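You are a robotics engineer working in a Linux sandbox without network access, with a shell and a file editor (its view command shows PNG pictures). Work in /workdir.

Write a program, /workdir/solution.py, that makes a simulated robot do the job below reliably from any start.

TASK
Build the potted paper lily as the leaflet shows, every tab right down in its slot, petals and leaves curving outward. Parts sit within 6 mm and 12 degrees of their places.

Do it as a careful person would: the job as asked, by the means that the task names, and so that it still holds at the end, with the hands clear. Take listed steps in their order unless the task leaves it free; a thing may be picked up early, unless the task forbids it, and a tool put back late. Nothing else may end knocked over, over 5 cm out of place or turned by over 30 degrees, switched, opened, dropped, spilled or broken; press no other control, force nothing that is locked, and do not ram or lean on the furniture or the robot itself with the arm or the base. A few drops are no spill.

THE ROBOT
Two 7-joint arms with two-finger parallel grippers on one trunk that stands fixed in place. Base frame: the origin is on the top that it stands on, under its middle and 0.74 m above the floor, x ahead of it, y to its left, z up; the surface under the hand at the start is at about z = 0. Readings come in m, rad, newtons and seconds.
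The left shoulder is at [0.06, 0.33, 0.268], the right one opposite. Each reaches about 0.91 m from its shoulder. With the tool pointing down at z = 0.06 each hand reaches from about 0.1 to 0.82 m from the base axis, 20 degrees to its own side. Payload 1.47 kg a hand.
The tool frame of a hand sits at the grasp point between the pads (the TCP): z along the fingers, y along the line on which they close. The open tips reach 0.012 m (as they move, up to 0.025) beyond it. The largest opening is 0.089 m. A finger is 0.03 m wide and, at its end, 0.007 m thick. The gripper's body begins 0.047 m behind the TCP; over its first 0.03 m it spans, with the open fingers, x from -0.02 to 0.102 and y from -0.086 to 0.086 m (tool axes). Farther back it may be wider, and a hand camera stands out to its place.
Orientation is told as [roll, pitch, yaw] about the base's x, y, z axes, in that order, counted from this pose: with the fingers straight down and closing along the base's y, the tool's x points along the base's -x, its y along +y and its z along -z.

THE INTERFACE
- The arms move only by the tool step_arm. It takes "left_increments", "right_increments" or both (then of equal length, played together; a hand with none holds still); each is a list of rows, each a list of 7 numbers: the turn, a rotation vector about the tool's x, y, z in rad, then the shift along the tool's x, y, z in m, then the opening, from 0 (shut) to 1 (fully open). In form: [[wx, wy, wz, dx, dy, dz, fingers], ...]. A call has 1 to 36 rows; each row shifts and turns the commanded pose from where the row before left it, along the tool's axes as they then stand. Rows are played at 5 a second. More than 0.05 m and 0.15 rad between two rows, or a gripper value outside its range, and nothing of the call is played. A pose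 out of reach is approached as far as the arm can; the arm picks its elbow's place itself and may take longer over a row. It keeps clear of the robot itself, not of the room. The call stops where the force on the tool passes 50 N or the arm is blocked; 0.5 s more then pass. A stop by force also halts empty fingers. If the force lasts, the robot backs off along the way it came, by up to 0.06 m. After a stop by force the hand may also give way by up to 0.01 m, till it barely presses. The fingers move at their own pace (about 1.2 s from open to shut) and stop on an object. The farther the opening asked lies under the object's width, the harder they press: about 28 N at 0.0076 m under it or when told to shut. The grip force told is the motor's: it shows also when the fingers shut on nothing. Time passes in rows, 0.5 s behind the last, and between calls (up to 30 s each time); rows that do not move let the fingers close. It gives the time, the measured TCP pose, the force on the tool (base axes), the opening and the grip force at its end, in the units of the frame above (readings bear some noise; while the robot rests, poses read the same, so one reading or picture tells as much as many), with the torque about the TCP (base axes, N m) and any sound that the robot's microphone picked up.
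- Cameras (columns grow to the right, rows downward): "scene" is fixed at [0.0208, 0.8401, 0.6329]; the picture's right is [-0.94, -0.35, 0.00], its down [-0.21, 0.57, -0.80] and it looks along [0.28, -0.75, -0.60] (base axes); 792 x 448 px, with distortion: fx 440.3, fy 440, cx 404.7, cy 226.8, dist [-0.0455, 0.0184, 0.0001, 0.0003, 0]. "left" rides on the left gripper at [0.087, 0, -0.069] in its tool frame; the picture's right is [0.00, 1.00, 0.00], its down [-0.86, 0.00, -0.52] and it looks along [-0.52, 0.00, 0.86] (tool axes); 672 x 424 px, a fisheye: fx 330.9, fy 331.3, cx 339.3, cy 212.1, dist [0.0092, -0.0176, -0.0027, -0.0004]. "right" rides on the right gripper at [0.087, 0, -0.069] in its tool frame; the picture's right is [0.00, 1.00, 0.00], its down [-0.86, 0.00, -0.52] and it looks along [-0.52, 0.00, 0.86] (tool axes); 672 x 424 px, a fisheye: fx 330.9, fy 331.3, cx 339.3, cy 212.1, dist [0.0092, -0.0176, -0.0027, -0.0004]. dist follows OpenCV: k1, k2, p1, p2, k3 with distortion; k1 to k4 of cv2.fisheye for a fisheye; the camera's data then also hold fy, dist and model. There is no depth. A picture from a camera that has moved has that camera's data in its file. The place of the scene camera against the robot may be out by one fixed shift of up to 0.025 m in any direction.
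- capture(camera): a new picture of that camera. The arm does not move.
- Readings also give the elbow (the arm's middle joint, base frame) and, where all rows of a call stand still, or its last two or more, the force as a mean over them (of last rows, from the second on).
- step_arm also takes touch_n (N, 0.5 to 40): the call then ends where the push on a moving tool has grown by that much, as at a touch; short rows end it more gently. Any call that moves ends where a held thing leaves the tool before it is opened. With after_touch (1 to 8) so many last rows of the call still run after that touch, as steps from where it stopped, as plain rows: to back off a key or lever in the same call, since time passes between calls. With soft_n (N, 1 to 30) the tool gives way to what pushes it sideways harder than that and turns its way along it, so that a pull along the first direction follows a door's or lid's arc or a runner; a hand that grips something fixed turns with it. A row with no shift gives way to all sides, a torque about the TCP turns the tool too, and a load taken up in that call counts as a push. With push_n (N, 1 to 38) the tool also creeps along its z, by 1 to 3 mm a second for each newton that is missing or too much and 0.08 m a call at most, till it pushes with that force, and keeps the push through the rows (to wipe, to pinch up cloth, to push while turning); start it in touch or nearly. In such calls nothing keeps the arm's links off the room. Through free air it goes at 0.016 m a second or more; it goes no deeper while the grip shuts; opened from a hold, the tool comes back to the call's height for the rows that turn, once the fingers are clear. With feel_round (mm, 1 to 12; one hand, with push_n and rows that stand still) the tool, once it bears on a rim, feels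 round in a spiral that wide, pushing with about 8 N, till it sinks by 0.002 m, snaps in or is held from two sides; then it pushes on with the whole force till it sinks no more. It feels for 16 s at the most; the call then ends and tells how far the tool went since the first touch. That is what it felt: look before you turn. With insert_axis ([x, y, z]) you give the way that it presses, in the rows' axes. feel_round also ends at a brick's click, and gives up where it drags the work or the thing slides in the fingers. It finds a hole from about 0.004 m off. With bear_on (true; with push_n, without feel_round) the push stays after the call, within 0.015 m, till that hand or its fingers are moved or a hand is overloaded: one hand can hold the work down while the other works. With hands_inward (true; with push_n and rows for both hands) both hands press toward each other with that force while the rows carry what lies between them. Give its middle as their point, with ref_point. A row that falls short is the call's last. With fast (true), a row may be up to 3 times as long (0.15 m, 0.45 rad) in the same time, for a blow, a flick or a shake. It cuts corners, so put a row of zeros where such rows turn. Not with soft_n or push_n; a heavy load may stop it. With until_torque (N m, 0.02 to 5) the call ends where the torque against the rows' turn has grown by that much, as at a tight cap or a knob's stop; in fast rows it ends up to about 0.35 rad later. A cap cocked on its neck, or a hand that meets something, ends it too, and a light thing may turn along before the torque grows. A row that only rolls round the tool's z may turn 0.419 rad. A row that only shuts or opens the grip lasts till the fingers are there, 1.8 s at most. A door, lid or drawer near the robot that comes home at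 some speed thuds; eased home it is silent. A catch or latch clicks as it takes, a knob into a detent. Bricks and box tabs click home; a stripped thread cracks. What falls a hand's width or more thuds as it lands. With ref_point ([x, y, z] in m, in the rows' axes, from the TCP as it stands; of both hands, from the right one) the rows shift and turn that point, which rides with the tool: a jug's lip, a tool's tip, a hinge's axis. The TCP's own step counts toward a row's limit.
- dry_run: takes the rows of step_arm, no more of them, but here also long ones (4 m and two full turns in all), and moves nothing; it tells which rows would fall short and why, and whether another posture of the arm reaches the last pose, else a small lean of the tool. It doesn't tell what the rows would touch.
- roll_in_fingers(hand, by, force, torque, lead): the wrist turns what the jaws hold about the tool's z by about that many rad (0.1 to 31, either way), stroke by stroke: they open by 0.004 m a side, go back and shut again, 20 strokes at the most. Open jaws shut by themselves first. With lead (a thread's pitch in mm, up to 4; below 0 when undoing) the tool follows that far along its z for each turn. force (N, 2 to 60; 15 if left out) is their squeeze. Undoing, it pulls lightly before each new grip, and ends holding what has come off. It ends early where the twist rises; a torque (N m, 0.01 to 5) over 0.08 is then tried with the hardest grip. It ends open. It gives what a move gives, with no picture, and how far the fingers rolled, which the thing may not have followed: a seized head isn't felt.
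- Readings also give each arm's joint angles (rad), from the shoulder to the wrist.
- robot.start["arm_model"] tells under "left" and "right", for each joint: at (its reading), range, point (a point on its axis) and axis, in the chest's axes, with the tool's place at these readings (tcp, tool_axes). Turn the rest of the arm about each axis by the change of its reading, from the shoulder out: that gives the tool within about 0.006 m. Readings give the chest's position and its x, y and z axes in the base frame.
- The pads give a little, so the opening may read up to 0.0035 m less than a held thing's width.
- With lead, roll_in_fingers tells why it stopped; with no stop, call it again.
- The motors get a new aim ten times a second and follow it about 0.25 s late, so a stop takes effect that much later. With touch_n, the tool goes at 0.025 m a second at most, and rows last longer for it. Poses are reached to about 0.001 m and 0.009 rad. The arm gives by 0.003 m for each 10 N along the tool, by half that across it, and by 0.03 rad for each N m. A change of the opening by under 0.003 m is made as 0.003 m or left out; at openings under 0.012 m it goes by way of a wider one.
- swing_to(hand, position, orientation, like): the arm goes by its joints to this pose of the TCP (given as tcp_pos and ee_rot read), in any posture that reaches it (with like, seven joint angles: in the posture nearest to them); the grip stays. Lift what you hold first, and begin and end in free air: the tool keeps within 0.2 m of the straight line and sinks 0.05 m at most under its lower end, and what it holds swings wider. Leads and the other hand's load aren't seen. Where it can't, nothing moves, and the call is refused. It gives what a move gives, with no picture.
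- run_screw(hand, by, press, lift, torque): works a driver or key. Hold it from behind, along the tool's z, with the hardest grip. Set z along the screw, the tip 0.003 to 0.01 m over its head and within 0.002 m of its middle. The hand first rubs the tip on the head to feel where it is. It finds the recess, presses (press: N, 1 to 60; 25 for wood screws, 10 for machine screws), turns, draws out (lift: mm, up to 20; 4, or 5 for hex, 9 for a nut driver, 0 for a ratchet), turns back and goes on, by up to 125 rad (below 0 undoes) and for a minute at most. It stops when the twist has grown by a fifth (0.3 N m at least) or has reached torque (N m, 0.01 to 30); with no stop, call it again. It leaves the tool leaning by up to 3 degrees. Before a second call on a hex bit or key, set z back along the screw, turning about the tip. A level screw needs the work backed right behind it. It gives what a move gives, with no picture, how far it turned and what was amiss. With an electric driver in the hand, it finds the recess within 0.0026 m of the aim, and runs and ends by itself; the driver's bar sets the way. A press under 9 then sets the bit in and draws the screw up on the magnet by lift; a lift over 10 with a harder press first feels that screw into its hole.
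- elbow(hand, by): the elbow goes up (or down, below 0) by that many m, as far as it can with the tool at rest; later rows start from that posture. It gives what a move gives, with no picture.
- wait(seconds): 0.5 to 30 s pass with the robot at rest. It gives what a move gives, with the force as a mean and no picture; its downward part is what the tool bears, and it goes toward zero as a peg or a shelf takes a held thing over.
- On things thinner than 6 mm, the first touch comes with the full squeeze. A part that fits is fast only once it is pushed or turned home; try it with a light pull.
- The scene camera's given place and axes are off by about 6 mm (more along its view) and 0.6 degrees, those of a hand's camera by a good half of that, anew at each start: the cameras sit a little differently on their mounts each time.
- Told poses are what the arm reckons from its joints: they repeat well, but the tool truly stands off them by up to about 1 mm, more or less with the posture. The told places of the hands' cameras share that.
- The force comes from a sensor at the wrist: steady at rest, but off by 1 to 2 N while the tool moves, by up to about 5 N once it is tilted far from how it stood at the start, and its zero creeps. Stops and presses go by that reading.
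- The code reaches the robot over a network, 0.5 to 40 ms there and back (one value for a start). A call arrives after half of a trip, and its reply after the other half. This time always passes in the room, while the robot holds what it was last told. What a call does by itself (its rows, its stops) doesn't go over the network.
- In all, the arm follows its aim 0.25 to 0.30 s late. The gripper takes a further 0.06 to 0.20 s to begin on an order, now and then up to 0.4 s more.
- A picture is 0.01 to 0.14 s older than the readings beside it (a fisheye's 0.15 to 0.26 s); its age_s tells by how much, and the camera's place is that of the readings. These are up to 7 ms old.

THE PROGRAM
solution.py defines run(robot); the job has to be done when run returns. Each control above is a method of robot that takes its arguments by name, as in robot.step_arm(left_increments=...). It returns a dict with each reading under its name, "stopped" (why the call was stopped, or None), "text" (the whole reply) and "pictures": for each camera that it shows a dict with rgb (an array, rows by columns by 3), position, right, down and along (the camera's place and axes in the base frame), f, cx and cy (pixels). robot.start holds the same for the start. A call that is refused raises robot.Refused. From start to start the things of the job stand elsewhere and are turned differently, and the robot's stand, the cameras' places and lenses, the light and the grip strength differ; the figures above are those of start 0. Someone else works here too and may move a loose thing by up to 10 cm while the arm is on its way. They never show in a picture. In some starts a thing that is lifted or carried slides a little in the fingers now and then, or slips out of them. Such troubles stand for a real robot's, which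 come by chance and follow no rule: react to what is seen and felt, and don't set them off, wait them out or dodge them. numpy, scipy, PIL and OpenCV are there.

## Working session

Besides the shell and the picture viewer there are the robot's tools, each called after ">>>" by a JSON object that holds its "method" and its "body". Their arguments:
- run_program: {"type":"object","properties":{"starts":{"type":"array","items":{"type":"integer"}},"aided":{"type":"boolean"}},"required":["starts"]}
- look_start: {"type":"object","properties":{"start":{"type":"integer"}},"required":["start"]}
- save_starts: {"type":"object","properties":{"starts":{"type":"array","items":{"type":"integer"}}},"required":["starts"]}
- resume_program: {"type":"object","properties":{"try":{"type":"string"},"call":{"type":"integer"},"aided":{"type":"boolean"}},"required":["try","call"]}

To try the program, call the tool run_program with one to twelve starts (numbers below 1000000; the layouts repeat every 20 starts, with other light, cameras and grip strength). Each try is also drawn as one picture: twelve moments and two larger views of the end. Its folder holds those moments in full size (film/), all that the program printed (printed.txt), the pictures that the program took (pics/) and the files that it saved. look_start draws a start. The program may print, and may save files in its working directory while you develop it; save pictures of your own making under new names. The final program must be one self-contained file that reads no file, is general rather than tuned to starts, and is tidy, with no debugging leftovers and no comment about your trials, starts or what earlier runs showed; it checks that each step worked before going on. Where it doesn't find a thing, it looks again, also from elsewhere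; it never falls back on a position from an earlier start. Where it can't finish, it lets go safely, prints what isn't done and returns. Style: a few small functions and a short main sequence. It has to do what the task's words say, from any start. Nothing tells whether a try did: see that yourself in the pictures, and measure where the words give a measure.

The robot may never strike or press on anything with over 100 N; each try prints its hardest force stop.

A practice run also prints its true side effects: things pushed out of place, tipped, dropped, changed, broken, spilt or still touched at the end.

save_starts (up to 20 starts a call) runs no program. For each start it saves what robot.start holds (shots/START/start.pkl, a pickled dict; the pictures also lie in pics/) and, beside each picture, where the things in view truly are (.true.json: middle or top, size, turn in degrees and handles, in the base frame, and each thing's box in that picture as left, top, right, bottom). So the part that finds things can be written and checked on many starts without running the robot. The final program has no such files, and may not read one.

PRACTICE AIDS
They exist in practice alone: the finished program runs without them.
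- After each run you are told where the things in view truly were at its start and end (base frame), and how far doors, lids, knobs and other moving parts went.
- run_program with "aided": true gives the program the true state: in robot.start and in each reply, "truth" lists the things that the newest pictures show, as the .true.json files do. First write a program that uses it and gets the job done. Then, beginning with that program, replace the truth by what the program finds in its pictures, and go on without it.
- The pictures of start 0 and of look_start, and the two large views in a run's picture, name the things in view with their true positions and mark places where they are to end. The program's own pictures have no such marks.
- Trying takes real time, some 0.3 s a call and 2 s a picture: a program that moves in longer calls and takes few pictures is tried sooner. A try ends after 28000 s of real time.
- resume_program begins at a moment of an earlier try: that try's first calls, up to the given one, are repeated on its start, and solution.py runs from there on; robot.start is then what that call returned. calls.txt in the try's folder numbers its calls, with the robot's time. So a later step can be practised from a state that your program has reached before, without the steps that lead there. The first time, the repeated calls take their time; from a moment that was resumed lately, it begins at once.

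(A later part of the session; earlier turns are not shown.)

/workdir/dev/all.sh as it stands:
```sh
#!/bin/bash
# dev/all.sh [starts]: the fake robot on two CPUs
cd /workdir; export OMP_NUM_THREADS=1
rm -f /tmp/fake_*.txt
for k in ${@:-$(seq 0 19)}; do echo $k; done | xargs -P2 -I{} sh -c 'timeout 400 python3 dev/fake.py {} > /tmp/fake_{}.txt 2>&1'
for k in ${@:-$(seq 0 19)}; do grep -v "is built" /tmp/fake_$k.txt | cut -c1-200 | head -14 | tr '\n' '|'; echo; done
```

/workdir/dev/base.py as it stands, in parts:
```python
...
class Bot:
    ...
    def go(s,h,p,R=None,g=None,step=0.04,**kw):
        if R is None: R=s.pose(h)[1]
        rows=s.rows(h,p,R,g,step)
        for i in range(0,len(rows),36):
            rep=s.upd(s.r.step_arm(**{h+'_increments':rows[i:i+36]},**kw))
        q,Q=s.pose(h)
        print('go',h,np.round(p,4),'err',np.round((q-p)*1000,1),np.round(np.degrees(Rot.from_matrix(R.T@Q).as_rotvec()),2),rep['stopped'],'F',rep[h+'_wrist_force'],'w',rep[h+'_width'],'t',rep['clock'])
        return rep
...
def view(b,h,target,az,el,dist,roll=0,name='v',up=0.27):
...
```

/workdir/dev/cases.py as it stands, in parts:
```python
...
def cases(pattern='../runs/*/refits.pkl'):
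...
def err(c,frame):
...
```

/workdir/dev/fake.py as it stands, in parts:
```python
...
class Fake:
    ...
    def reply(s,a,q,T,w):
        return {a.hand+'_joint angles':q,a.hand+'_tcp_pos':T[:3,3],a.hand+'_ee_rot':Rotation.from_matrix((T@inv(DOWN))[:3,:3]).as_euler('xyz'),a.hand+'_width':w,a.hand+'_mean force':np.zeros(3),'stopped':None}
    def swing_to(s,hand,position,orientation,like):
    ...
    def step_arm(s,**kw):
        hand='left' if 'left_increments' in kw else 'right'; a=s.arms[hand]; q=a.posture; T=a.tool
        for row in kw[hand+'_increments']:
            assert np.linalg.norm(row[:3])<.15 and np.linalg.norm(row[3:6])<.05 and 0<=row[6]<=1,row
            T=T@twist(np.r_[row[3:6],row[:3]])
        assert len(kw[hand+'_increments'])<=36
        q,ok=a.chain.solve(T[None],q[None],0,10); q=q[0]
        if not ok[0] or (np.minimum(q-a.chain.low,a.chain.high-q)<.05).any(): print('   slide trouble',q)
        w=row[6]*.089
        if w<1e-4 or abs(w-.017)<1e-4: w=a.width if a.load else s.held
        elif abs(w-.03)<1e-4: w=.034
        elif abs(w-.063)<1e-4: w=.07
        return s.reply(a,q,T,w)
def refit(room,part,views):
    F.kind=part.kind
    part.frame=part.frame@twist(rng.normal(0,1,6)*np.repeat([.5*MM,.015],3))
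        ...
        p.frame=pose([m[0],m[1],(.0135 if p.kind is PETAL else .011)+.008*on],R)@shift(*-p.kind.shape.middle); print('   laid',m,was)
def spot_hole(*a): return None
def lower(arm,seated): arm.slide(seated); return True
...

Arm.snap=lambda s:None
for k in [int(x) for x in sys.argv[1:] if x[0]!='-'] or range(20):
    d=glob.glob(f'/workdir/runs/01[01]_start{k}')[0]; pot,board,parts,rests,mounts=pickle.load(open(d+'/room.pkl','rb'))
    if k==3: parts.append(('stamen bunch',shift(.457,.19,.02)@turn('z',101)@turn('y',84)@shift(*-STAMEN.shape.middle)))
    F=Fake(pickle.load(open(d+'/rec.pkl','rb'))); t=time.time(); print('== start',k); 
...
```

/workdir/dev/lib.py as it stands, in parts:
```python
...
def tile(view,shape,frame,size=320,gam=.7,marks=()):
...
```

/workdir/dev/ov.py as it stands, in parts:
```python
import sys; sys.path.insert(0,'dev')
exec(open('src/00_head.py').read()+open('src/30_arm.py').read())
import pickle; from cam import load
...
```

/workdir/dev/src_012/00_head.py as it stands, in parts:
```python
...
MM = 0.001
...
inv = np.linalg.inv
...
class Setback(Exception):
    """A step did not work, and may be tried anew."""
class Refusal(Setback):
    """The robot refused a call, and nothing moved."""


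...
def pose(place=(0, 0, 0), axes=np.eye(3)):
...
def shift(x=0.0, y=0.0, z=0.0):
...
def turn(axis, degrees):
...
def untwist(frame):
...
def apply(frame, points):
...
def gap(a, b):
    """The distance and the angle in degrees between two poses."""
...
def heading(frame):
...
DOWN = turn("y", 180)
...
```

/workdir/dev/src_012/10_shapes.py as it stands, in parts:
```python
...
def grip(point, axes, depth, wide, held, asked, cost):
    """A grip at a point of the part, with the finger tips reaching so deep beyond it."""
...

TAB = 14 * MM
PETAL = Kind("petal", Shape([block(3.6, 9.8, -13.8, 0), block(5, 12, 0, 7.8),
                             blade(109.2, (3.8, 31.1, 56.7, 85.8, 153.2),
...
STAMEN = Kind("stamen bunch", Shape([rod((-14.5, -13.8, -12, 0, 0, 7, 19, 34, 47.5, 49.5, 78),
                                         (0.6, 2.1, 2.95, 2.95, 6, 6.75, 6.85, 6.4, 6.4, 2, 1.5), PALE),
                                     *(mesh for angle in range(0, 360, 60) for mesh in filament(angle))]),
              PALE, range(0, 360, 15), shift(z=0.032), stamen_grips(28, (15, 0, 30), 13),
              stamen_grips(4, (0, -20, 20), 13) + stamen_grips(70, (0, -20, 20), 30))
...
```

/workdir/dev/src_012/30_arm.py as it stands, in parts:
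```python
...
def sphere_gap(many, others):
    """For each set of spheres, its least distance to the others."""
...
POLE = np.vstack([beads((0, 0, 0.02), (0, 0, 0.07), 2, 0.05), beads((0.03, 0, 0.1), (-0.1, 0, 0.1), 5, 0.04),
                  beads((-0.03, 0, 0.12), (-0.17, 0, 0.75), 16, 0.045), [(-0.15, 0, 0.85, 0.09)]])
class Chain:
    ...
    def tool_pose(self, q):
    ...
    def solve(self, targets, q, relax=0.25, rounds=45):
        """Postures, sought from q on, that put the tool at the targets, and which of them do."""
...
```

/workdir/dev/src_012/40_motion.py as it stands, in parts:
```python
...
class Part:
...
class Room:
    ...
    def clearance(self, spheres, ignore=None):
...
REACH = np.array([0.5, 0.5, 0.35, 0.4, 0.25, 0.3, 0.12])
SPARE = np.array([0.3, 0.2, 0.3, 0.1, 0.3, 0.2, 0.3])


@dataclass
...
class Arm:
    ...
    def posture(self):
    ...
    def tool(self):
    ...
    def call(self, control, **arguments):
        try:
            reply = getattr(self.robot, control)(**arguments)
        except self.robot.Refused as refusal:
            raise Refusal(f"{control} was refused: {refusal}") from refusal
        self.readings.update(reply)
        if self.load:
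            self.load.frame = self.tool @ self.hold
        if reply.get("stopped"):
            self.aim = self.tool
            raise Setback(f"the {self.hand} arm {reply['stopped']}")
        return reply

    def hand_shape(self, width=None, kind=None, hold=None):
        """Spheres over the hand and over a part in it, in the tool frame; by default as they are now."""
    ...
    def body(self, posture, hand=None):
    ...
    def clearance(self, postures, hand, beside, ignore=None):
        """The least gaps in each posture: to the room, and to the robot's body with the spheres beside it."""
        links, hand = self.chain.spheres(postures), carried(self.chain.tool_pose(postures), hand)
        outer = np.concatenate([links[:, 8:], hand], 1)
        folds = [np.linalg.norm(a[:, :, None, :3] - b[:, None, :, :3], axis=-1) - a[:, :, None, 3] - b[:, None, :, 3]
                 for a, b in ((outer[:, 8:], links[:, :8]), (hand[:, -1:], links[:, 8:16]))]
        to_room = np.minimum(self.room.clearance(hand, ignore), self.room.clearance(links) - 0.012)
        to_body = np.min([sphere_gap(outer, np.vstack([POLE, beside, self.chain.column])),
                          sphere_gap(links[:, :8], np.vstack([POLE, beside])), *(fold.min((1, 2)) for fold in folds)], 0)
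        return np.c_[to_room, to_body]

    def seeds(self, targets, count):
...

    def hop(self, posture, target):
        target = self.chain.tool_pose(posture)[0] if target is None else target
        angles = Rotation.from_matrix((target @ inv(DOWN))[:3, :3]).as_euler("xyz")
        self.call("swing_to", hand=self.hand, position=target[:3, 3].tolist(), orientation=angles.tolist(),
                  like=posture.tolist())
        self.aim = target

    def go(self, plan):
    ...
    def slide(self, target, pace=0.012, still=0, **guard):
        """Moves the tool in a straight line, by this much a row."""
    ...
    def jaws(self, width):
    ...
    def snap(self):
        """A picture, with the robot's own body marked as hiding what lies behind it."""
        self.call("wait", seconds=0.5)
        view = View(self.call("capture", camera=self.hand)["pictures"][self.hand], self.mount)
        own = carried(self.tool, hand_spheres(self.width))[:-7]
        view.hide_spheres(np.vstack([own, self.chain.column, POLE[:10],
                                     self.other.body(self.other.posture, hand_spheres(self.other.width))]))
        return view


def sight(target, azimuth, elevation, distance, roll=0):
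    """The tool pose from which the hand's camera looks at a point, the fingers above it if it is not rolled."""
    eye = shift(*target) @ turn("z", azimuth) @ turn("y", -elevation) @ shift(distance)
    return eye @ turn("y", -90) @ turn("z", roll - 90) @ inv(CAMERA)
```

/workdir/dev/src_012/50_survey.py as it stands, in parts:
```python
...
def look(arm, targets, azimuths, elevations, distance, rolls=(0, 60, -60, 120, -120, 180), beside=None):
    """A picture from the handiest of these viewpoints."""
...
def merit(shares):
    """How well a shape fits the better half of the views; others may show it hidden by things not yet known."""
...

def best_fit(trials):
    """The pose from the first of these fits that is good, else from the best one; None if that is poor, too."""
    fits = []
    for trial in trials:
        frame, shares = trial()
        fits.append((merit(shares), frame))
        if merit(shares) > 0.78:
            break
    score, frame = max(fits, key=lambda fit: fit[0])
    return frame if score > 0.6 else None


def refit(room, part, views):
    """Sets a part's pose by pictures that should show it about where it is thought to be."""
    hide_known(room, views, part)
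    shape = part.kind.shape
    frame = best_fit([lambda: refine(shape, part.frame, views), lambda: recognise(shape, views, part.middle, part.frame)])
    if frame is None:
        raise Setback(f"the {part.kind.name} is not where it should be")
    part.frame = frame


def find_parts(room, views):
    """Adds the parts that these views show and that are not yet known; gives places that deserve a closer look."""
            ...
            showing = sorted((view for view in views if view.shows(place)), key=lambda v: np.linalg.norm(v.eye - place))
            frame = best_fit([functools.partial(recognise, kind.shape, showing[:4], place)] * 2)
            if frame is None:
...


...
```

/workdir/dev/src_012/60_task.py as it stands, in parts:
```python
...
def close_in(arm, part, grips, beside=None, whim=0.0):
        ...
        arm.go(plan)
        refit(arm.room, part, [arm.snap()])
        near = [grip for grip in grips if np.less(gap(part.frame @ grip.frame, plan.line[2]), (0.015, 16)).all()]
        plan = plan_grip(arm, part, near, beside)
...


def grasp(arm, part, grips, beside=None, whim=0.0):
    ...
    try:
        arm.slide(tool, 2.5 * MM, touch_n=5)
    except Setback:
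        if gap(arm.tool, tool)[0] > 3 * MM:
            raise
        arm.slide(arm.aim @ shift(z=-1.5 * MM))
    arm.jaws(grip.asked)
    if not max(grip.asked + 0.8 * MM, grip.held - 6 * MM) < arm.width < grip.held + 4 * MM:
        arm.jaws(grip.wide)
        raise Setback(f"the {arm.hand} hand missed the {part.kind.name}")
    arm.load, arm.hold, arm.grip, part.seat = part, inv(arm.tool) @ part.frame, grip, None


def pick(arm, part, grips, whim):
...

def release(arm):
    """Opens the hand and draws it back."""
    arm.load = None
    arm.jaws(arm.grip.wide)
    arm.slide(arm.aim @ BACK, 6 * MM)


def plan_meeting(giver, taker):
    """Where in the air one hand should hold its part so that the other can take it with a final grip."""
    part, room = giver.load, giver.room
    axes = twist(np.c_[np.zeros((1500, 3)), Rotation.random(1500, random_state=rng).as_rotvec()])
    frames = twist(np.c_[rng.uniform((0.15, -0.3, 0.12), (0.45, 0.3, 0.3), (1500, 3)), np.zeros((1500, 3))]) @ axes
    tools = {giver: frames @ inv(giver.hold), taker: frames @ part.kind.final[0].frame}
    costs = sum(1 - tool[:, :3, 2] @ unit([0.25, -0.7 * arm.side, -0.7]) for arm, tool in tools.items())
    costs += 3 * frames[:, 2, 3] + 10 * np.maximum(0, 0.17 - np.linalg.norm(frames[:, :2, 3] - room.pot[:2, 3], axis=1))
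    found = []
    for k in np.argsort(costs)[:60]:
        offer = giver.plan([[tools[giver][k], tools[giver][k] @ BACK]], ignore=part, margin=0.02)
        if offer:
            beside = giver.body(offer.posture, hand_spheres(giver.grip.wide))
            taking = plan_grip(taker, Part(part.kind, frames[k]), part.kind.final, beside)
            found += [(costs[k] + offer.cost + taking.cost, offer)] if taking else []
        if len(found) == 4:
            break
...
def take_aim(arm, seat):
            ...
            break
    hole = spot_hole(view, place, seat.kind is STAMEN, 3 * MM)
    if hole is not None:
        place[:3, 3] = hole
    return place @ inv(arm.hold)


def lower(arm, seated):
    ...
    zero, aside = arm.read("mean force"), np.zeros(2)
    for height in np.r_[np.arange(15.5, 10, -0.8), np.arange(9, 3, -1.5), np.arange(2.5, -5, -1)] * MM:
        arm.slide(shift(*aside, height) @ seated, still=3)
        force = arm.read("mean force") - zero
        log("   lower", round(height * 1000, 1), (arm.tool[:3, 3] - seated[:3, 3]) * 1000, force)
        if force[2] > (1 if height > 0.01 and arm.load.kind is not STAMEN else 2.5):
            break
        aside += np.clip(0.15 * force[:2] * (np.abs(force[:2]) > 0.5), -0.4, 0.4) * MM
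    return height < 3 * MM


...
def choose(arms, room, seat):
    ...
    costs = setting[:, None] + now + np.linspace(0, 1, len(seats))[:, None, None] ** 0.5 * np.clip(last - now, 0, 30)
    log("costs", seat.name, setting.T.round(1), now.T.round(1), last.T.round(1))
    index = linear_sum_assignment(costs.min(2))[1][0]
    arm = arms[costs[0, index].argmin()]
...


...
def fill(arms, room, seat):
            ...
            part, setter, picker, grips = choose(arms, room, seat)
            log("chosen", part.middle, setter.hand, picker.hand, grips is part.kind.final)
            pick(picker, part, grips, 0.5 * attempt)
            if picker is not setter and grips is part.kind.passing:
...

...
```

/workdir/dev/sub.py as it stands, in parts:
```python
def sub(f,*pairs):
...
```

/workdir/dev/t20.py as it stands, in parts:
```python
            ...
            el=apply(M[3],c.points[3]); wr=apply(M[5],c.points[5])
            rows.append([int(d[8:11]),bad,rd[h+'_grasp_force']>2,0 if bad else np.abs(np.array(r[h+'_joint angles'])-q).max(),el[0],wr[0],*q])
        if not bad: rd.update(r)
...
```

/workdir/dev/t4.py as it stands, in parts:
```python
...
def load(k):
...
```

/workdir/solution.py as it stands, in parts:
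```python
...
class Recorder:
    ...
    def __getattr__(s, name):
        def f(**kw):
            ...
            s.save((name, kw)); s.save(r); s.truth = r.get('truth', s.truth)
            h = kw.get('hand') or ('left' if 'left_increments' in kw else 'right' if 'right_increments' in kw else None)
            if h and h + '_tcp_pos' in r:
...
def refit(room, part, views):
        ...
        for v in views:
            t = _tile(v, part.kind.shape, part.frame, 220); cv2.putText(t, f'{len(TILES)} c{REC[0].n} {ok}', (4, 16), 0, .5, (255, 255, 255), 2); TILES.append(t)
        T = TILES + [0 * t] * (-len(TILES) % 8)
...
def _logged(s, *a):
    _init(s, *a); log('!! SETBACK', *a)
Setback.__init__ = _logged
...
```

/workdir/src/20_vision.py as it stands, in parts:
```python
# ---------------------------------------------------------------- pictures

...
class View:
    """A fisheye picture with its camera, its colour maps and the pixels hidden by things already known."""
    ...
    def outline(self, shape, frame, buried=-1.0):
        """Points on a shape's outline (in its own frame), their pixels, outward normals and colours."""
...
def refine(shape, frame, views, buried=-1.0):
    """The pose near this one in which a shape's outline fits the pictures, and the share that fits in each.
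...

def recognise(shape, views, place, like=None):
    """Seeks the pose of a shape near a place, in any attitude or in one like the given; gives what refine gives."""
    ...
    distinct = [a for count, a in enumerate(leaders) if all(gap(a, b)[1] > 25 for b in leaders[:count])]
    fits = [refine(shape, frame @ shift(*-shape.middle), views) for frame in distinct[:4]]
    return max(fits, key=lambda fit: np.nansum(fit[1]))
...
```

View /workdir/view/a.png

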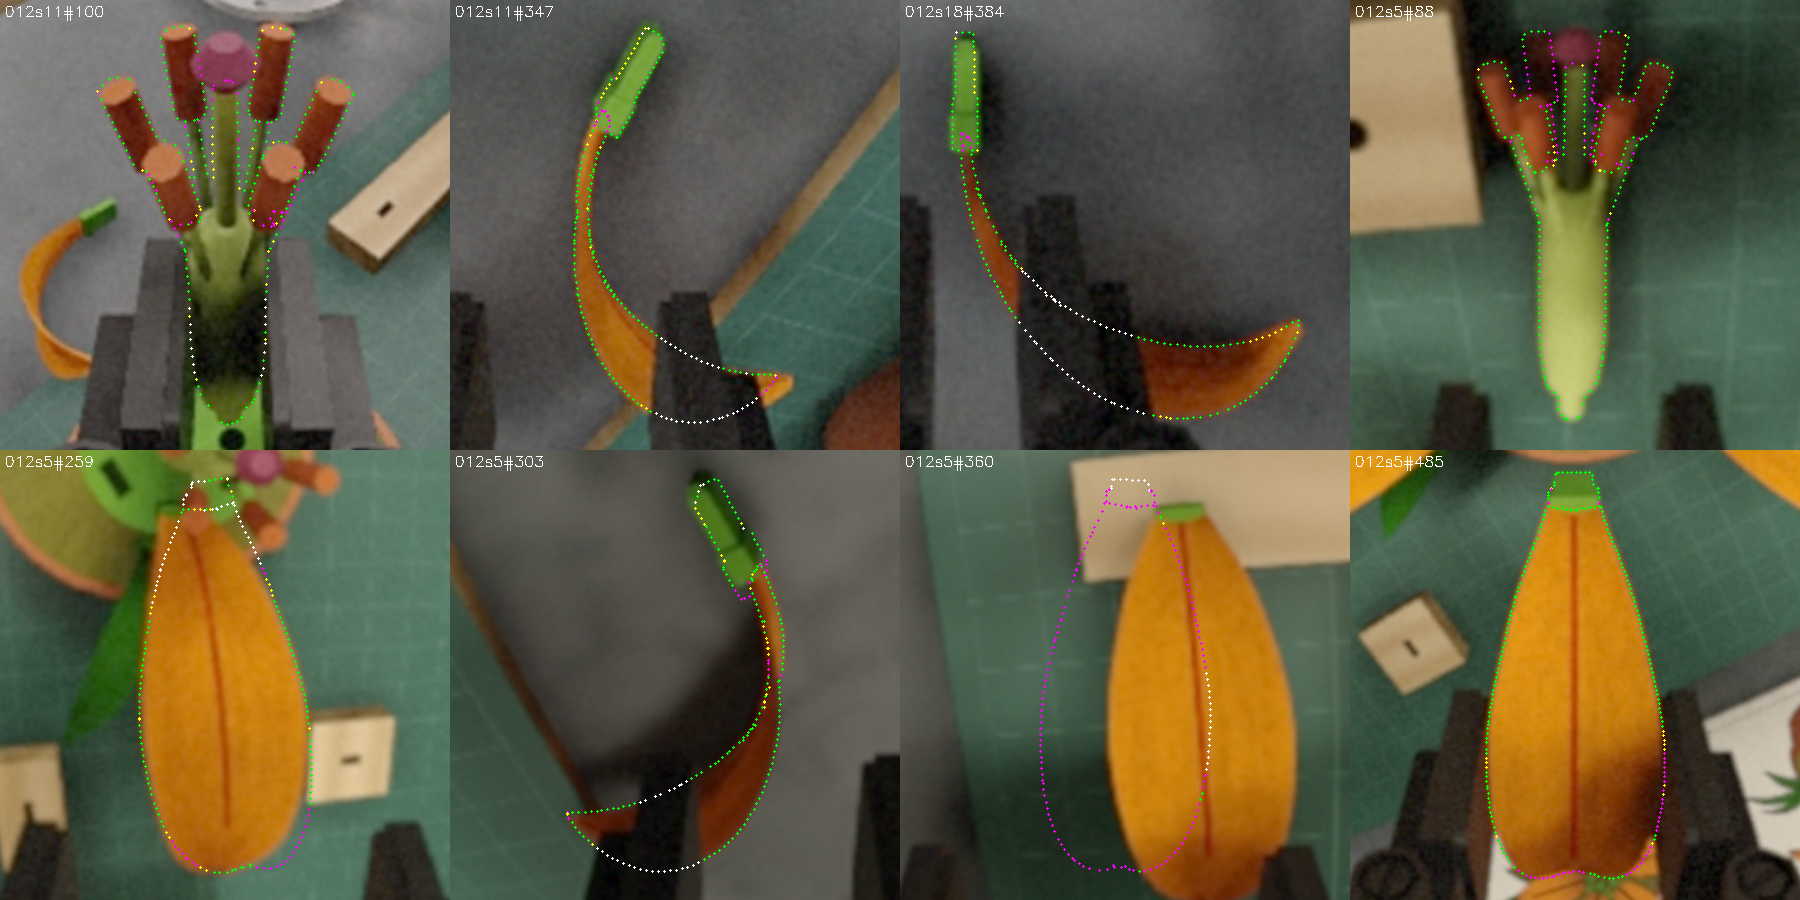

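```bash
cd /workdir && grep -h "   hole" runs/012*/log.txt | awk '{print $2,$3,$4,$5}' | tr '\n' ' ' | cut -c1-1500; echo; python3 - <<'E'
import json
for t in json.load(open('/workdir/shots/3/pics/000_scene.true.json')):
    print(str(t)[:260])
E
cat runs/012_start5/printed.txt | cut -c1-250; ls runs/012_start5
```

```text
[-0.3 1. 0. ] [0.1 0.1 0. ] [-0.1 0.9 0. ] [0. 0.4 0. ] [0.3 0.3 0. ] [0.4 0. 0. ] [-0.2 0.4 0. ] [-0.9 0.6 0. ] [ 0. -0.5 0. [0.8 0. 0. ] [ 0.4 -0.3 0. [1.1 0.2 0. ] [ 0.2 -0.8 0. [-0.2 -0.6 0. ] [ 1.1 -0.8 0. [ 0.2 -0.1 0. [-0.1 0.5 0. ] [-0.3 0.3 0. ] [0.2 0.4 0. ] [-0.4 0.1 0. ] [0.5 0.5 0. ] [0.6 0.1 0. ] [ 0.7 -0.9 0. [0.1 0.6 0. ] [ 0.4 -0.3 0. [0.1 0.7 0. ] [0.1 0.9 0. ] [0.5 0.1 0. ] [-0.3 0.6 0. ] [ 0.2 -0.1 0. [-0. -0.3 0. ] [0. 0.2 0. ] 

time_s
things
stamen bunch: the stamen bunch is not where it should be
petal at 0 degrees: the petal at 0 degrees does not sit right
petal at 0 degrees: the petal is not where it should be
petal at 240 degrees: the petal is not where it should be
The lily is built.
real 1166
calls.txt
film
film.png
log.txt
pics
printed.txt
rec.pkl
refits.pkl
solution.py
tiles.png
```

```bash
cd /workdir && python3 - <<'E'
import json
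for t in json.load(open('/workdir/shots/3/pics/000_scene.true.json'))['things']:
    print(str(t)[:230])
E
```

```text
{'name': 'leaf spray', 'centre': [0.41, -0.016, 0.035], 'size': [0.089, 0.073, 0.056], 'yaw': -90.0, 'tilt': 4, 'foot_top_z': [0.005, 0.066], 'box': [373, 169, 400, 193]}
{'name': 'stamen bunch', 'centre': [0.458, 0.181, 0.019], 'size': [0.028, 0.032, 0.099], 'yaw': 101.0, 'tilt': 84, 'foot_top_z': [0.0, 0.037], 'box': [308, 208, 333, 233]}
{'name': 'lily petal', 'centre': [0.196, 0.257, 0.011], 'size': [0.082, 0.035, 0.081], 'yaw': 86.0, 'tilt': 69, 'foot_top_z': [-0.028, 0.05], 'box': [369, 266, 401, 287]}
{'name': 'lily petal', 'centre': [0.3, 0.405, 0.048], 'size': [0.082, 0.035, 0.081], 'yaw': 0.0, 'tilt': 4, 'foot_top_z': [0.005, 0.091], 'box': [291, 270, 327, 310]}
{'name': 'lily petal', 'centre': [0.22, 0.56, 0.007], 'size': [0.082, 0.035, 0.081], 'yaw': -70.0, 'tilt': 75, 'foot_top_z': [-0.028, 0.043], 'box': [260, 359, 313, 390]}
{'name': 'lily petal', 'centre': [0.151, 0.007, 0.008], 'size': [0.082, 0.035, 0.081], 'yaw': -41.0, 'tilt': 77, 'foot_top_z': [-0.024, 0.041], 'box': [458, 215, 481, 244]}
{'name': 'lily petal', 'centre': [0.3, -0.055, 0.048], 'size': [0.082, 0.035, 0.081], 'yaw': 0.0, 'tilt': 4, 'foot_top_z': [0.005, 0.091]}
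{'name': 'lily petal', 'centre': [0.111, -0.169, 0.008], 'size': [0.082, 0.035, 0.081], 'yaw': -12.0, 'tilt': 77, 'foot_top_z': [-0.024, 0.041], 'box': [507, 183, 526, 208]}
{'name': 'lily pot', 'centre': [0.315, 0.175, 0.065], 'size': [0.112, 0.112, 0.112], 'yaw': -90.0, 'tilt': 0, 'foot_top_z': [0.009, 0.121], 'box': [344, 198, 393, 255]}
{'name': 'lily project board', 'centre': [0.36, 0.175, 0.012], 'size': [0.74, 0.3, 0.024], 'yaw': -90.0, 'tilt': 0, 'foot_top_z': [0.0, 0.024], 'box': [194, 147, 453, 371]}
{'name': 'lily leaflet', 'centre': [0.636, 0.162, 0.133], 'size': [0.42, 0.193, 0.265], 'yaw': -87.0, 'tilt': 0, 'foot_top_z': [0.0, 0.265], 'box': [176, 75, 352, 255]}
```

View /workdir/runs/012_start5/film.png

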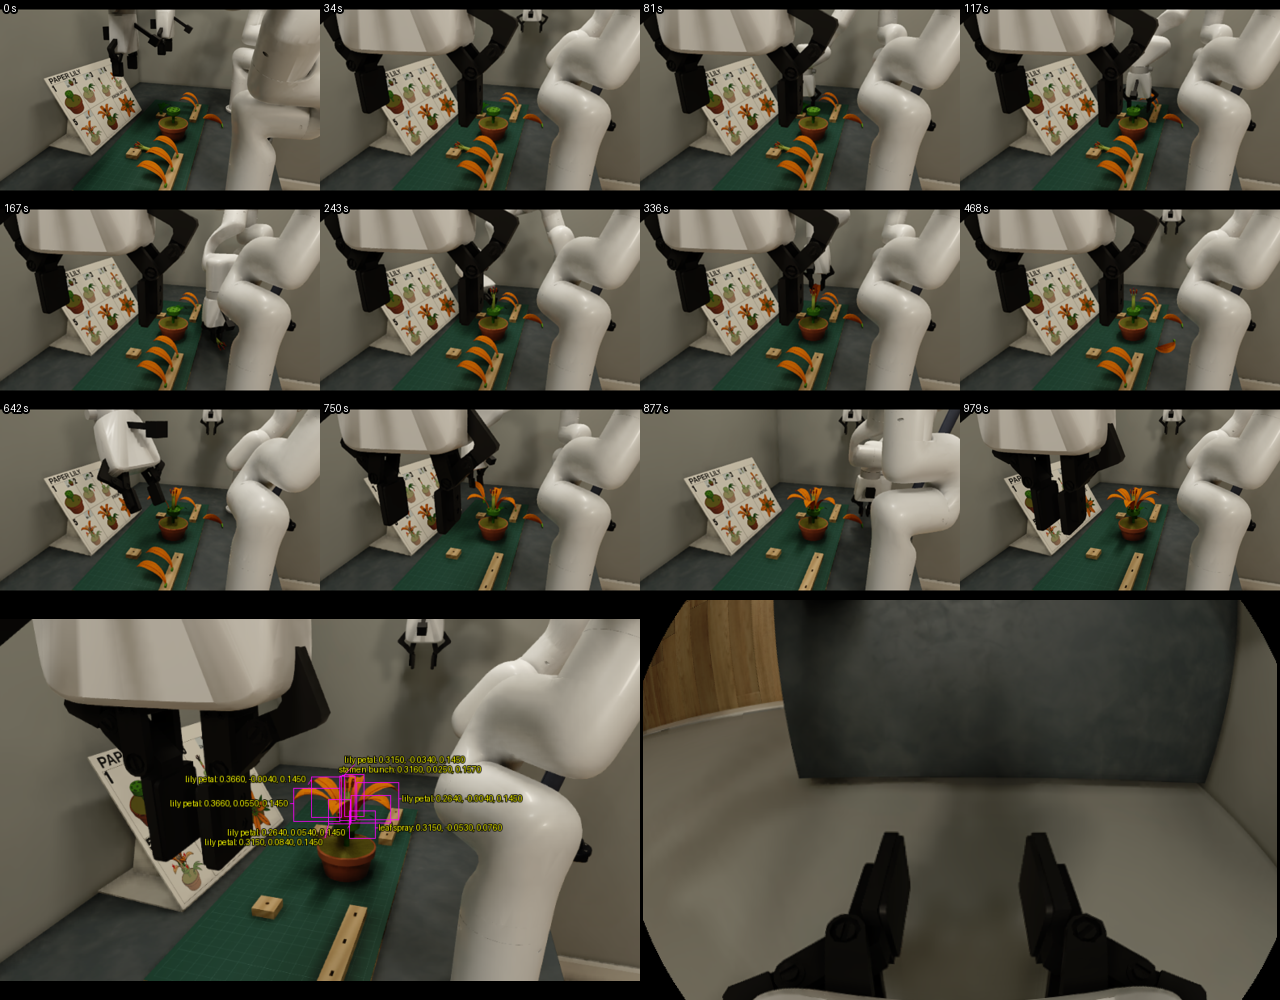

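```bash
cd /workdir/dev && export OMP_NUM_THREADS=1 && cat > t23.py <<'E'
import pickle,glob,os,sys,numpy as np
np.set_printoptions(precision=3,suppress=True,linewidth=220)
def recs(path):
    f=open(path+'/rec.pkl','rb'); out=[]
    while True:
        try: out.append(pickle.load(f))
        except EOFError: break
    return out[0], list(zip(out[1::2],out[2::2]))
for d in sorted(sum((glob.glob('../runs/'+p) for p in sys.argv[1:]),[])):
    if not os.path.exists(d+'/rec.pkl'): continue
    s,R=recs(d)
    if 'truth' not in s: continue
    known=[(t['name'],np.array(t['centre'])) for t in s['truth']]; rd=dict(s); pots=[]
    for i,((name,kw),r) in enumerate(R):
        if isinstance(r,str): continue
        rd.update(r)
        if name!='capture': continue
        for t in r.get('truth',[]):
            c=np.array(t['centre'])
            if 'pot' in t['name']: pots.append(np.r_[c[:2]*1000,t['yaw']])
            if min([np.linalg.norm(c-k) for n,k in known if n==t['name']]+[9])>.008:
                near=min(np.linalg.norm(c-rd[h+'_tcp_pos']) if rd[h+'_grasp_force']>2 else 9 for h in ('left','right'))
                if near>.1 and c[2]<.07: print(d[8:],i+1,rd['clock'],t['name'],c,t['tilt'])
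                known.append((t['name'],c))
    if pots and np.ptp(pots,axis=0).max()>1.1: print(d,'POT',np.ptp(pots,axis=0))
E
python3 t23.py '00[6-9]*' '01[012]*'
```

```text
009_start0 145 224.1 lily petal [ 0.11  -0.04   0.008] 77
012_start5 113 179.8 stamen bunch [0.144 0.045 0.01 ] 84
012_start5 282 439.6 lily petal [0.183 0.059 0.01 ] 78
```

```bash
cd /workdir/dev && export OMP_NUM_THREADS=1 && python3 - <<'E'
from sub import sub
sub('src/00_head.py','''    """The robot refused a call, and nothing moved."""''','''    """The robot did not make a move, or not as it was asked to."""''')
sub('src/40_motion.py',
"""        to_body = np.min([sphere_gap(outer, np.vstack([POLE, beside, self.chain.column])),
                          sphere_gap(links[:, :8], np.vstack([POLE, beside])), *(fold.min((1, 2)) for fold in folds)], 0)
""","""        to_body = np.min([sphere_gap(outer, np.vstack([POLE, beside, self.chain.column])),
                          sphere_gap(links[:, :8], np.vstack([POLE, beside])), links[:, 9, 0] - ELBOW_BACK,
                          *(fold.min((1, 2)) for fold in folds)], 0)
""",
"SPARE = np.array([0.3, 0.2, 0.3, 0.1, 0.3, 0.2, 0.3])\n","SPARE = np.array([0.3, 0.2, 0.3, 0.1, 0.3, 0.2, 0.3])\nELBOW_BACK = -0.125\n",
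'''    def hop(self, posture, target):
        target = self.chain.tool_pose(posture)[0] if target is None else target
        angles = Rotation.from_matrix((target @ inv(DOWN))[:3, :3]).as_euler("xyz")
        self.call("swing_to", hand=self.hand, position=target[:3, 3].tolist(), orientation=angles.tolist(),
                  like=posture.tolist())
        self.aim = target
''','''    def hop(self, posture, target=None, halvings=3):
        """One straight move of the joints, made in halves if the robot refuses it."""
        target = self.chain.tool_pose(posture)[0] if target is None else target
        angles = Rotation.from_matrix((target @ inv(DOWN))[:3, :3]).as_euler("xyz")
        try:
            self.call("swing_to", hand=self.hand, position=target[:3, 3].tolist(), orientation=angles.tolist(),
                      like=posture.tolist())
        except Refusal:
            if not halvings:
                raise
            self.hop((self.posture + posture) / 2, None, halvings - 1)
            self.hop(posture, target, halvings - 1)
        self.aim = target
        if np.abs(posture - self.posture).max() > 0.5:
            raise Refusal(f"the {self.hand} arm took another posture")
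''')
sub('src/50_survey.py',
"        if merit(shares) > 0.78:\n","        if merit(shares) > 0.88:\n",
"def best_fit(trials):","def best_fit(trials, least):",
"    return frame if score > 0.6 else None","    return frame if score > least else None",
"def refit(room, part, views):","def refit(room, part, views, buried=-1.0):",
"""    shape = part.kind.shape
    frame = best_fit([lambda: refine(shape, part.frame, views), lambda: recognise(shape, views, part.middle, part.frame)])
""","""    search = functools.partial(recognise, part.kind.shape, views, part.middle, part.frame, buried)
    frame = best_fit([functools.partial(refine, part.kind.shape, part.frame, views, buried), search, search], 0.52)
""",
"showing[:4], place)] * 2)","showing[:4], place)] * 2, 0.6)")
sub('src/20_vision.py',"def recognise(shape, views, place, like=None):","def recognise(shape, views, place, like=None, buried=-1.0):",
"refine(shape, frame @ shift(*-shape.middle), views) for","refine(shape, frame @ shift(*-shape.middle), views, buried) for")
sub('src/60_task.py',
'''    try:
        arm.slide(tool, 2.5 * MM, touch_n=5)
    except Setback:
        if gap(arm.tool, tool)[0] > 3 * MM:
            raise
        arm.slide(arm.aim @ shift(z=-1.5 * MM))
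    arm.jaws(grip.asked)
    if not max(grip.asked + 0.8 * MM, grip.held - 6 * MM) < arm.width < grip.held + 4 * MM:
        arm.jaws(grip.wide)
        raise Setback(f"the {arm.hand} hand missed the {part.kind.name}")
    arm.load, arm.hold, arm.grip, part.seat = part, inv(arm.tool) @ part.frame, grip, None
''','''    try:
        arm.slide(tool, 2.5 * MM, touch_n=5)
    except Setback:
        arm.slide(arm.aim @ shift(z=-1.5 * MM))
    arrived, arm.grip = gap(arm.tool, tool)[0] < 4.5 * MM, grip
    if arrived:
        arm.jaws(grip.asked)
    if not (arrived and max(grip.asked + 0.8 * MM, grip.held - 6 * MM) < arm.width < grip.held + 4 * MM):
        release(arm)
        raise Setback(f"the {arm.hand} hand missed the {part.kind.name}")
    arm.load, arm.hold = part, inv(arm.tool) @ part.frame
''',
'''    hole = spot_hole(view, place, seat.kind is STAMEN, 3 * MM)
    if hole is not None:
        place[:3, 3] = hole
    return place @ inv(arm.hold)
''','''    hole = spot_hole(view, place, seat.kind is STAMEN, 4 * MM)
    if hole is None:
        raise Setback(f"the hole for the {seat.name} is not to be seen")
    return pose(hole, place[:3, :3]) @ inv(arm.hold)
''',
'''        log("   lower", round(height * 1000, 1), (arm.tool[:3, 3] - seated[:3, 3]) * 1000, force)
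        if force[2] > (1 if height > 0.01 and arm.load.kind is not STAMEN else 2.5):
            break
        aside += np.clip(0.15 * force[:2] * (np.abs(force[:2]) > 0.5), -0.4, 0.4) * MM
    return height < 3 * MM
''','''        if force[2] > (1 if height > 0.01 and arm.load.kind is not STAMEN else 2.5):
            return height < 3 * MM
        aside += np.clip(0.15 * force[:2] * (np.abs(force[:2]) > 0.5), -0.4, 0.4) * MM
    return False
''',
"np.arange(2.5, -5, -1)","np.arange(2.5, -8, -1)",
'''    release(arm)
    views, around = [arm.snap()], heading(arm.room.pot @ seat.frame)
    with contextlib.suppress(Setback):
        views.append(look(arm, [part.frame[:3, 3] + (0, 0, 0.03)], np.add(around, (-90, -60, 60, 90)), (40, 50), 0.19))
    refit(arm.room, part, views)
    check_seat(arm.room, part, seat)


def check_seat(room, part, seat):
    """Marks a part as seated, if its pose says that it is."""
    local = inv(room.pot @ seat.frame) @ part.frame
    log("   seat", seat.name, untwist(local)[:3] * 1000, np.degrees(untwist(local)[3:]))
    part.seat = None
    if np.linalg.norm(local[:3, 3]) > 3.5 * MM or min(gap(turn("z", a), local)[1] for a in seat.kind.turns) > 11:
        raise Setback(f"the {seat.name} does not sit right")
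    part.seat = seat
''','''    release(arm)
    check_seat(arm, part, seat)


def sits(room, part, seat):
    """Tells by its pose whether a part is right down in a seat."""
    local = inv(room.pot @ seat.frame) @ part.frame
    angle = min(gap(turn("z", angle), local)[1] for angle in seat.kind.turns)
    return np.linalg.norm(local[:3, 3]) < 5 * MM and local[2, 3] < 2.5 * MM and angle < 11


def check_seat(arm, part, seat):
    """Marks a part as seated once pictures from two or more sides show that it is."""
    views, place = [arm.snap()], arm.room.pot @ seat.frame
    for sides in ((-90, -60, 60, 90), (-100, -80, -45, -20), (20, 45, 80, 100)):
        with contextlib.suppress(Setback):
            views.append(look(arm, [place[:3, 3] + (0, 0, 0.03)], np.add(heading(place), sides), (40, 50, 65), 0.19))
            refit(arm.room, part, views, COLLAR)
            if sits(arm.room, part, seat):
                part.seat = seat
                return
    raise Setback(f"the {seat.name} does not sit right")
''',
'''    log("costs", seat.name, setting.T.round(1), now.T.round(1), last.T.round(1))\n''','',
'''            log("chosen", part.middle, setter.hand, picker.hand, grips is part.kind.final)\n''','')
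sub('src/10_shapes.py',"TAB = 14 * MM\n","TAB, COLLAR = 14 * MM, 8 * MM\n")
E
cat > debug.py <<'E'
# ---- dev only: records every call so that a run can be replayed offline
import pickle, time, traceback, sys
np.set_printoptions(precision=3, suppress=True, linewidth=200)
LOG = open('log.txt', 'w'); CASES = open('refits.pkl', 'wb')
def log(*a):
    print(*a, file=LOG); LOG.flush()
class Recorder:
    def __init__(s, robot):
        s.robot, s.start, s.Refused, s.file, s.n, s.truth = robot, robot.start, robot.Refused, open('rec.pkl', 'wb'), 0, []
        s.save(robot.start)
    def save(s, x):
        if isinstance(x, dict) and x.get('pictures'):
            x = dict(x); x['pictures'] = {k: dict(p, rgb=cv2.imencode('.png', p['rgb'])[1]) for k, p in x['pictures'].items()}
        pickle.dump(x, s.file); s.file.flush()
    def __getattr__(s, name):
        def f(**kw):
            s.n += 1
            try: r = getattr(s.robot, name)(**kw)
            except s.Refused as e:
                s.save((name, kw)); s.save(str(e)); log(s.n, name, 'REFUSED', kw.get('hand'), np.round(kw.get('like', 0), 2)); raise
            s.save((name, kw)); s.save(r); s.truth = r.get('truth', s.truth)
            h = kw.get('hand') or ('left' if 'left_increments' in kw else 'right' if 'right_increments' in kw else None)
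            if h and h + '_tcp_pos' in r:
                q = np.array(r[h + '_joint angles'])
                log(s.n, r['clock'], name[:5], h[0], np.array(r[h + '_tcp_pos']) * 1000, 'q', q.round(2), 'F', r.get(h + '_mean force', r[h + '_wrist_force']), 'w', r[h + '_width'], r[h + '_grasp_force'],
                    ('dq %.3f' % np.abs(q - kw['like']).max()) if 'like' in kw else '', r['stopped'] or '', r.get('sound') or '')
            elif name == 'capture': log(s.n, 'capture', kw['camera'])
            return r
        return f
def _tile(view, shape, frame, size=300):
    p = view.outline(shape, frame)[1]
    if len(p) < 2: return np.zeros((size, size, 3), np.uint8)
    m = (p.min(0) + p.max(0)) / 2; z = size / ((p.max(0) - p.min(0)).max() + 40); A = np.array([[z, 0, size / 2 - z * m[0]], [0, z, size / 2 - z * m[1]]])
    im = cv2.warpAffine((255 * (view.image[:, :, ::-1] / 255.) ** .7).astype(np.uint8), A, (size, size), flags=cv2.INTER_CUBIC)
    for u in p[::2] * z + A[:, 2]: cv2.circle(im, tuple(np.round(u).astype(int)), 1, (255, 255, 0), -1)
    return im
REC = [None]; TILES = []
_refit, _run, _best_fit, _spot_hole, _vi, _sits, _choose, _survey, _lower, _grasp, _lay = refit, run, best_fit, spot_hole, View.__init__, sits, choose, survey, lower, grasp, lay_down
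LAST = []
def _view_init(s, p, m):
    _vi(s, p, m); s.raw = (dict({k: v for k, v in p.items() if k != 'rgb'}, png=cv2.imencode('.png', p['rgb'])[1]), m)
View.__init__ = _view_init
def best_fit(trials, least):
    def wrap(t):
        def g():
            r = t(); LAST.append(r[1].round(2)); return r
        return g
    return _best_fit([wrap(t) for t in trials], least)
def refit(room, part, views, *a):
    before = part.frame; LAST.clear(); ok = 'FAIL'; who = sys._getframe(1).f_code.co_name
    try:
        _refit(room, part, views, *a); ok = ''
    finally:
        pickle.dump(dict(kind=part.kind.name, prior=before, views=[(*v.raw, np.packbits(v.hidden)) for v in views], truth=REC[0].truth, n=REC[0].n, pot=room.pot, who=who), CASES); CASES.flush()
        d = untwist(inv(before) @ part.frame)
        log('   refit', len(TILES), who, part.kind.name, *LAST, 'truth', truth_error(part), 'moved', (d[:3] * 1000).round(1), np.degrees(d[3:]).round(1), ok)
        for v in views:
            t = _tile(v, part.kind.shape, part.frame, 200); cv2.putText(t, f'{len(TILES)} c{REC[0].n} {ok}', (4, 16), 0, .5, (255, 255, 255), 2); TILES.append(t)
        T = TILES + [0 * t] * (-len(TILES) % 9)
        cv2.imwrite('tiles.png', np.vstack([np.hstack(T[i:i + 9]) for i in range(0, len(T), 9)]))
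def truth_error(part):
    v = part.kind.shape.vertices; c = apply(part.frame, (v.min(0) + v.max(0)) / 2 if part.kind is not STAMEN else (0, 0, .0355))
    T = [t for t in REC[0].truth if part.kind.name in t['name']]
    if not T: return None
    t = min(T, key=lambda t: np.linalg.norm(t['centre'] - c))
    return np.r_[(c - t['centre']) * 1000, np.degrees(np.arccos(part.frame[2, 2])) - t['tilt']].round(1)
def spot_hole(view, frame, is_round, reach):
    r = _spot_hole(view, frame, is_round, reach)
    if reach > 2.6 * MM: log('   hole', None if r is None else apply(inv(frame), r)[:2] * 1000)
    return r
def sits(room, part, seat):
    d = untwist(inv(room.pot @ seat.frame) @ part.frame); r = _sits(room, part, seat)
    log('   seat', seat.name, (d[:3] * 1000).round(1), np.degrees(d[3:]).round(1), r); return r
def choose(arms, room, seat):
    r = part, setter, picker, grips = _choose(arms, room, seat)
    log('chosen', seat.name, part.middle, 'set', setter.hand, 'pick', picker.hand, 'final' if grips is part.kind.final else 'passing' if grips is part.kind.passing else 'others'); return r
def survey(arms, room, *a):
    _survey(arms, room, *a); log('surveyed', len(room.parts), *(p.kind.name[:2] + str((p.middle * 1000).round().astype(int)) for p in room.parts if not p.seat))
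def lower(arm, seated):
    r = _lower(arm, seated); log('   lowered', r, ((arm.tool[:3, 3] - seated[:3, 3]) * 1000).round(1)); return r
def grasp(arm, part, *a, **k):
    _grasp(arm, part, *a, **k); log('   grasped', arm.hand, part.kind.name, 'at', (apply(arm.grip.frame, (0, 0, .022)) * 1000).round(), 'w', arm.width)
def lay_down(arm):
    p = arm.load; _lay(arm); log('   laid', p.kind.name, p.middle)
_init = Setback.__init__
def _logged(s, *a):
    _init(s, *a)
    if 'was refused' not in a[0]: log('!! SETBACK', *a)
Setback.__init__ = _logged
def run(robot):
    REC[0] = Recorder(robot); t = time.time()
    _run(REC[0]); print('real', round(time.time() - t), 'calls', REC[0].n)
E
cat > t24.py <<'E'
from cases import *
np.set_printoptions(precision=2,suppress=True,linewidth=200)
S={}
class R: parts=[]
def hide_known(*a): pass
import lib; lib.hide_known=hide_known
for c in cases(*sys.argv[1:]):
    p=Part(c['kind'],c['prior']); t=time.time()
    try: refit(R,p,c['views'],*((COLLAR,) if c['who'] in('insert','check_seat') else ()))
    except Setback: print(c['id'],'FAIL'); continue
    e=err(c,p.frame); S.setdefault((c['kind'].name,c['who']),[]).append(np.r_[time.time()-t,np.abs(e)])
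    if np.abs(e[:3]).max()>2.8 or abs(e[3])>4: print(c['id'],c['who'],c['kind'].name[:5],e.round(1))
for k,v in sorted(S.items()): print(k,len(v),np.nanmedian(v,0),np.nanpercentile(v,90,0)[1:])
E
python3 t24.py
```

```text
012s0#290 close_in petal [-5.8  1.7 -3.2 -0.4]
012s11#127 insert stame [-2.8  0.8 -1.2  0.4]
012s11#242 close_in petal [-1.6 -5.6 -3.9 -2.3]
012s11#246 close_in petal [-0.7 -4.5 -3.1  0.2]
012s11#347 close_in petal [ 2.1 -7.2 -7.8 -0.5]
012s5#259 close_in petal [1.3 3.1 2.6 7. ]
012s5#408 FAIL
('leaf spray', 'close_in') 4 [0.04 0.77 1.99 0.66 2.03] [0.96 2.44 1.45 2.15]
('leaf spray', 'insert') 4 [0.06 0.7  0.71 0.28 0.51] [0.88 1.24 0.52 0.84]
('leaf spray', 'take_aim') 4 [0.04 1.07 1.23 1.15 0.53] [1.28 1.59 1.49 1.02]
('petal', 'close_in') 42 [0.03 0.67 0.57 0.69 1.34] [1.58 2.67 2.54 2.83]
('petal', 'insert') 24 [0.06 0.81 0.49 0.31 0.32] [1.37 1.51 0.68 0.73]
('petal', 'take_aim') 26 [0.44 0.43 0.34 1.02 0.45] [1.09 0.73 1.72 0.91]
('stamen bunch', 'close_in') 5 [0.38 0.3  0.67 1.24 0.77] [0.41 0.96 1.92 0.86]
('stamen bunch', 'insert') 4 [0.79 1.1  0.67 0.45 0.42] [2.48 1.2  1.07 0.48]
('stamen bunch', 'take_aim') 5 [0.48 1.02 0.92 0.82 0.82] [2.56 1.68 1.32 1.24]
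```

```bash
cd /workdir/dev && export OMP_NUM_THREADS=1 && python3 - <<'E'
from sub import sub
sub('src/40_motion.py',
'''        return view


def sight(''','''        return view

    def stereo(self):
        """A picture from here, and another from a little aside if there is room for that."""
        views, here = [self.snap()], self.aim
        targets = here @ np.array([shift(0, 0.03, -0.012), shift(0, -0.03, -0.012), shift(-0.02, 0, -0.025), shift(z=-0.03)])
        postures, reached = self.chain.solve(targets, np.tile(self.posture, (len(targets), 1)), 0, 8)
        gaps = self.clearance(postures, self.hand_shape(), self.other.body(self.other.posture)).min(1)
        for target in targets[reached & (gaps > 0.012) & (np.abs(postures - self.posture).max(1) < 0.25)][:1]:
            self.slide(target)
            views.append(self.snap())
            self.slide(here)
        return views


def sight(''')
sub('src/60_task.py',"        refit(arm.room, part, [arm.snap()])\n        near","        refit(arm.room, part, arm.stereo())\n        near")
sub('dev/fake.py',"def refit(room,part,views):","def refit(room,part,views,*a):","Arm.snap=lambda s:None","Arm.snap=lambda s:None\n_ch=choose\ndef choose(a,r,s):\n    x=_ch(a,r,s); log('chosen',s.name,x[0].middle,x[1].hand,x[2].hand); return x","def spot_hole(*a): return None","def spot_hole(v,f,*a): return f[:3,3]")
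E
cd .. && timeout 500 dev/all.sh 0 18 && dev/build.sh dev/debug.py
```

```text
== start 0|petal at 240 degrees: the petal has to be laid elsewhere|   laid [ 0.17 -0.02  0.03] [ 0.41  0.9  -0.17]|   swings 101 travel 35.9 time 55|
== start 18|   swings 83 travel 30.6 time 71|
1504 solution.py
```

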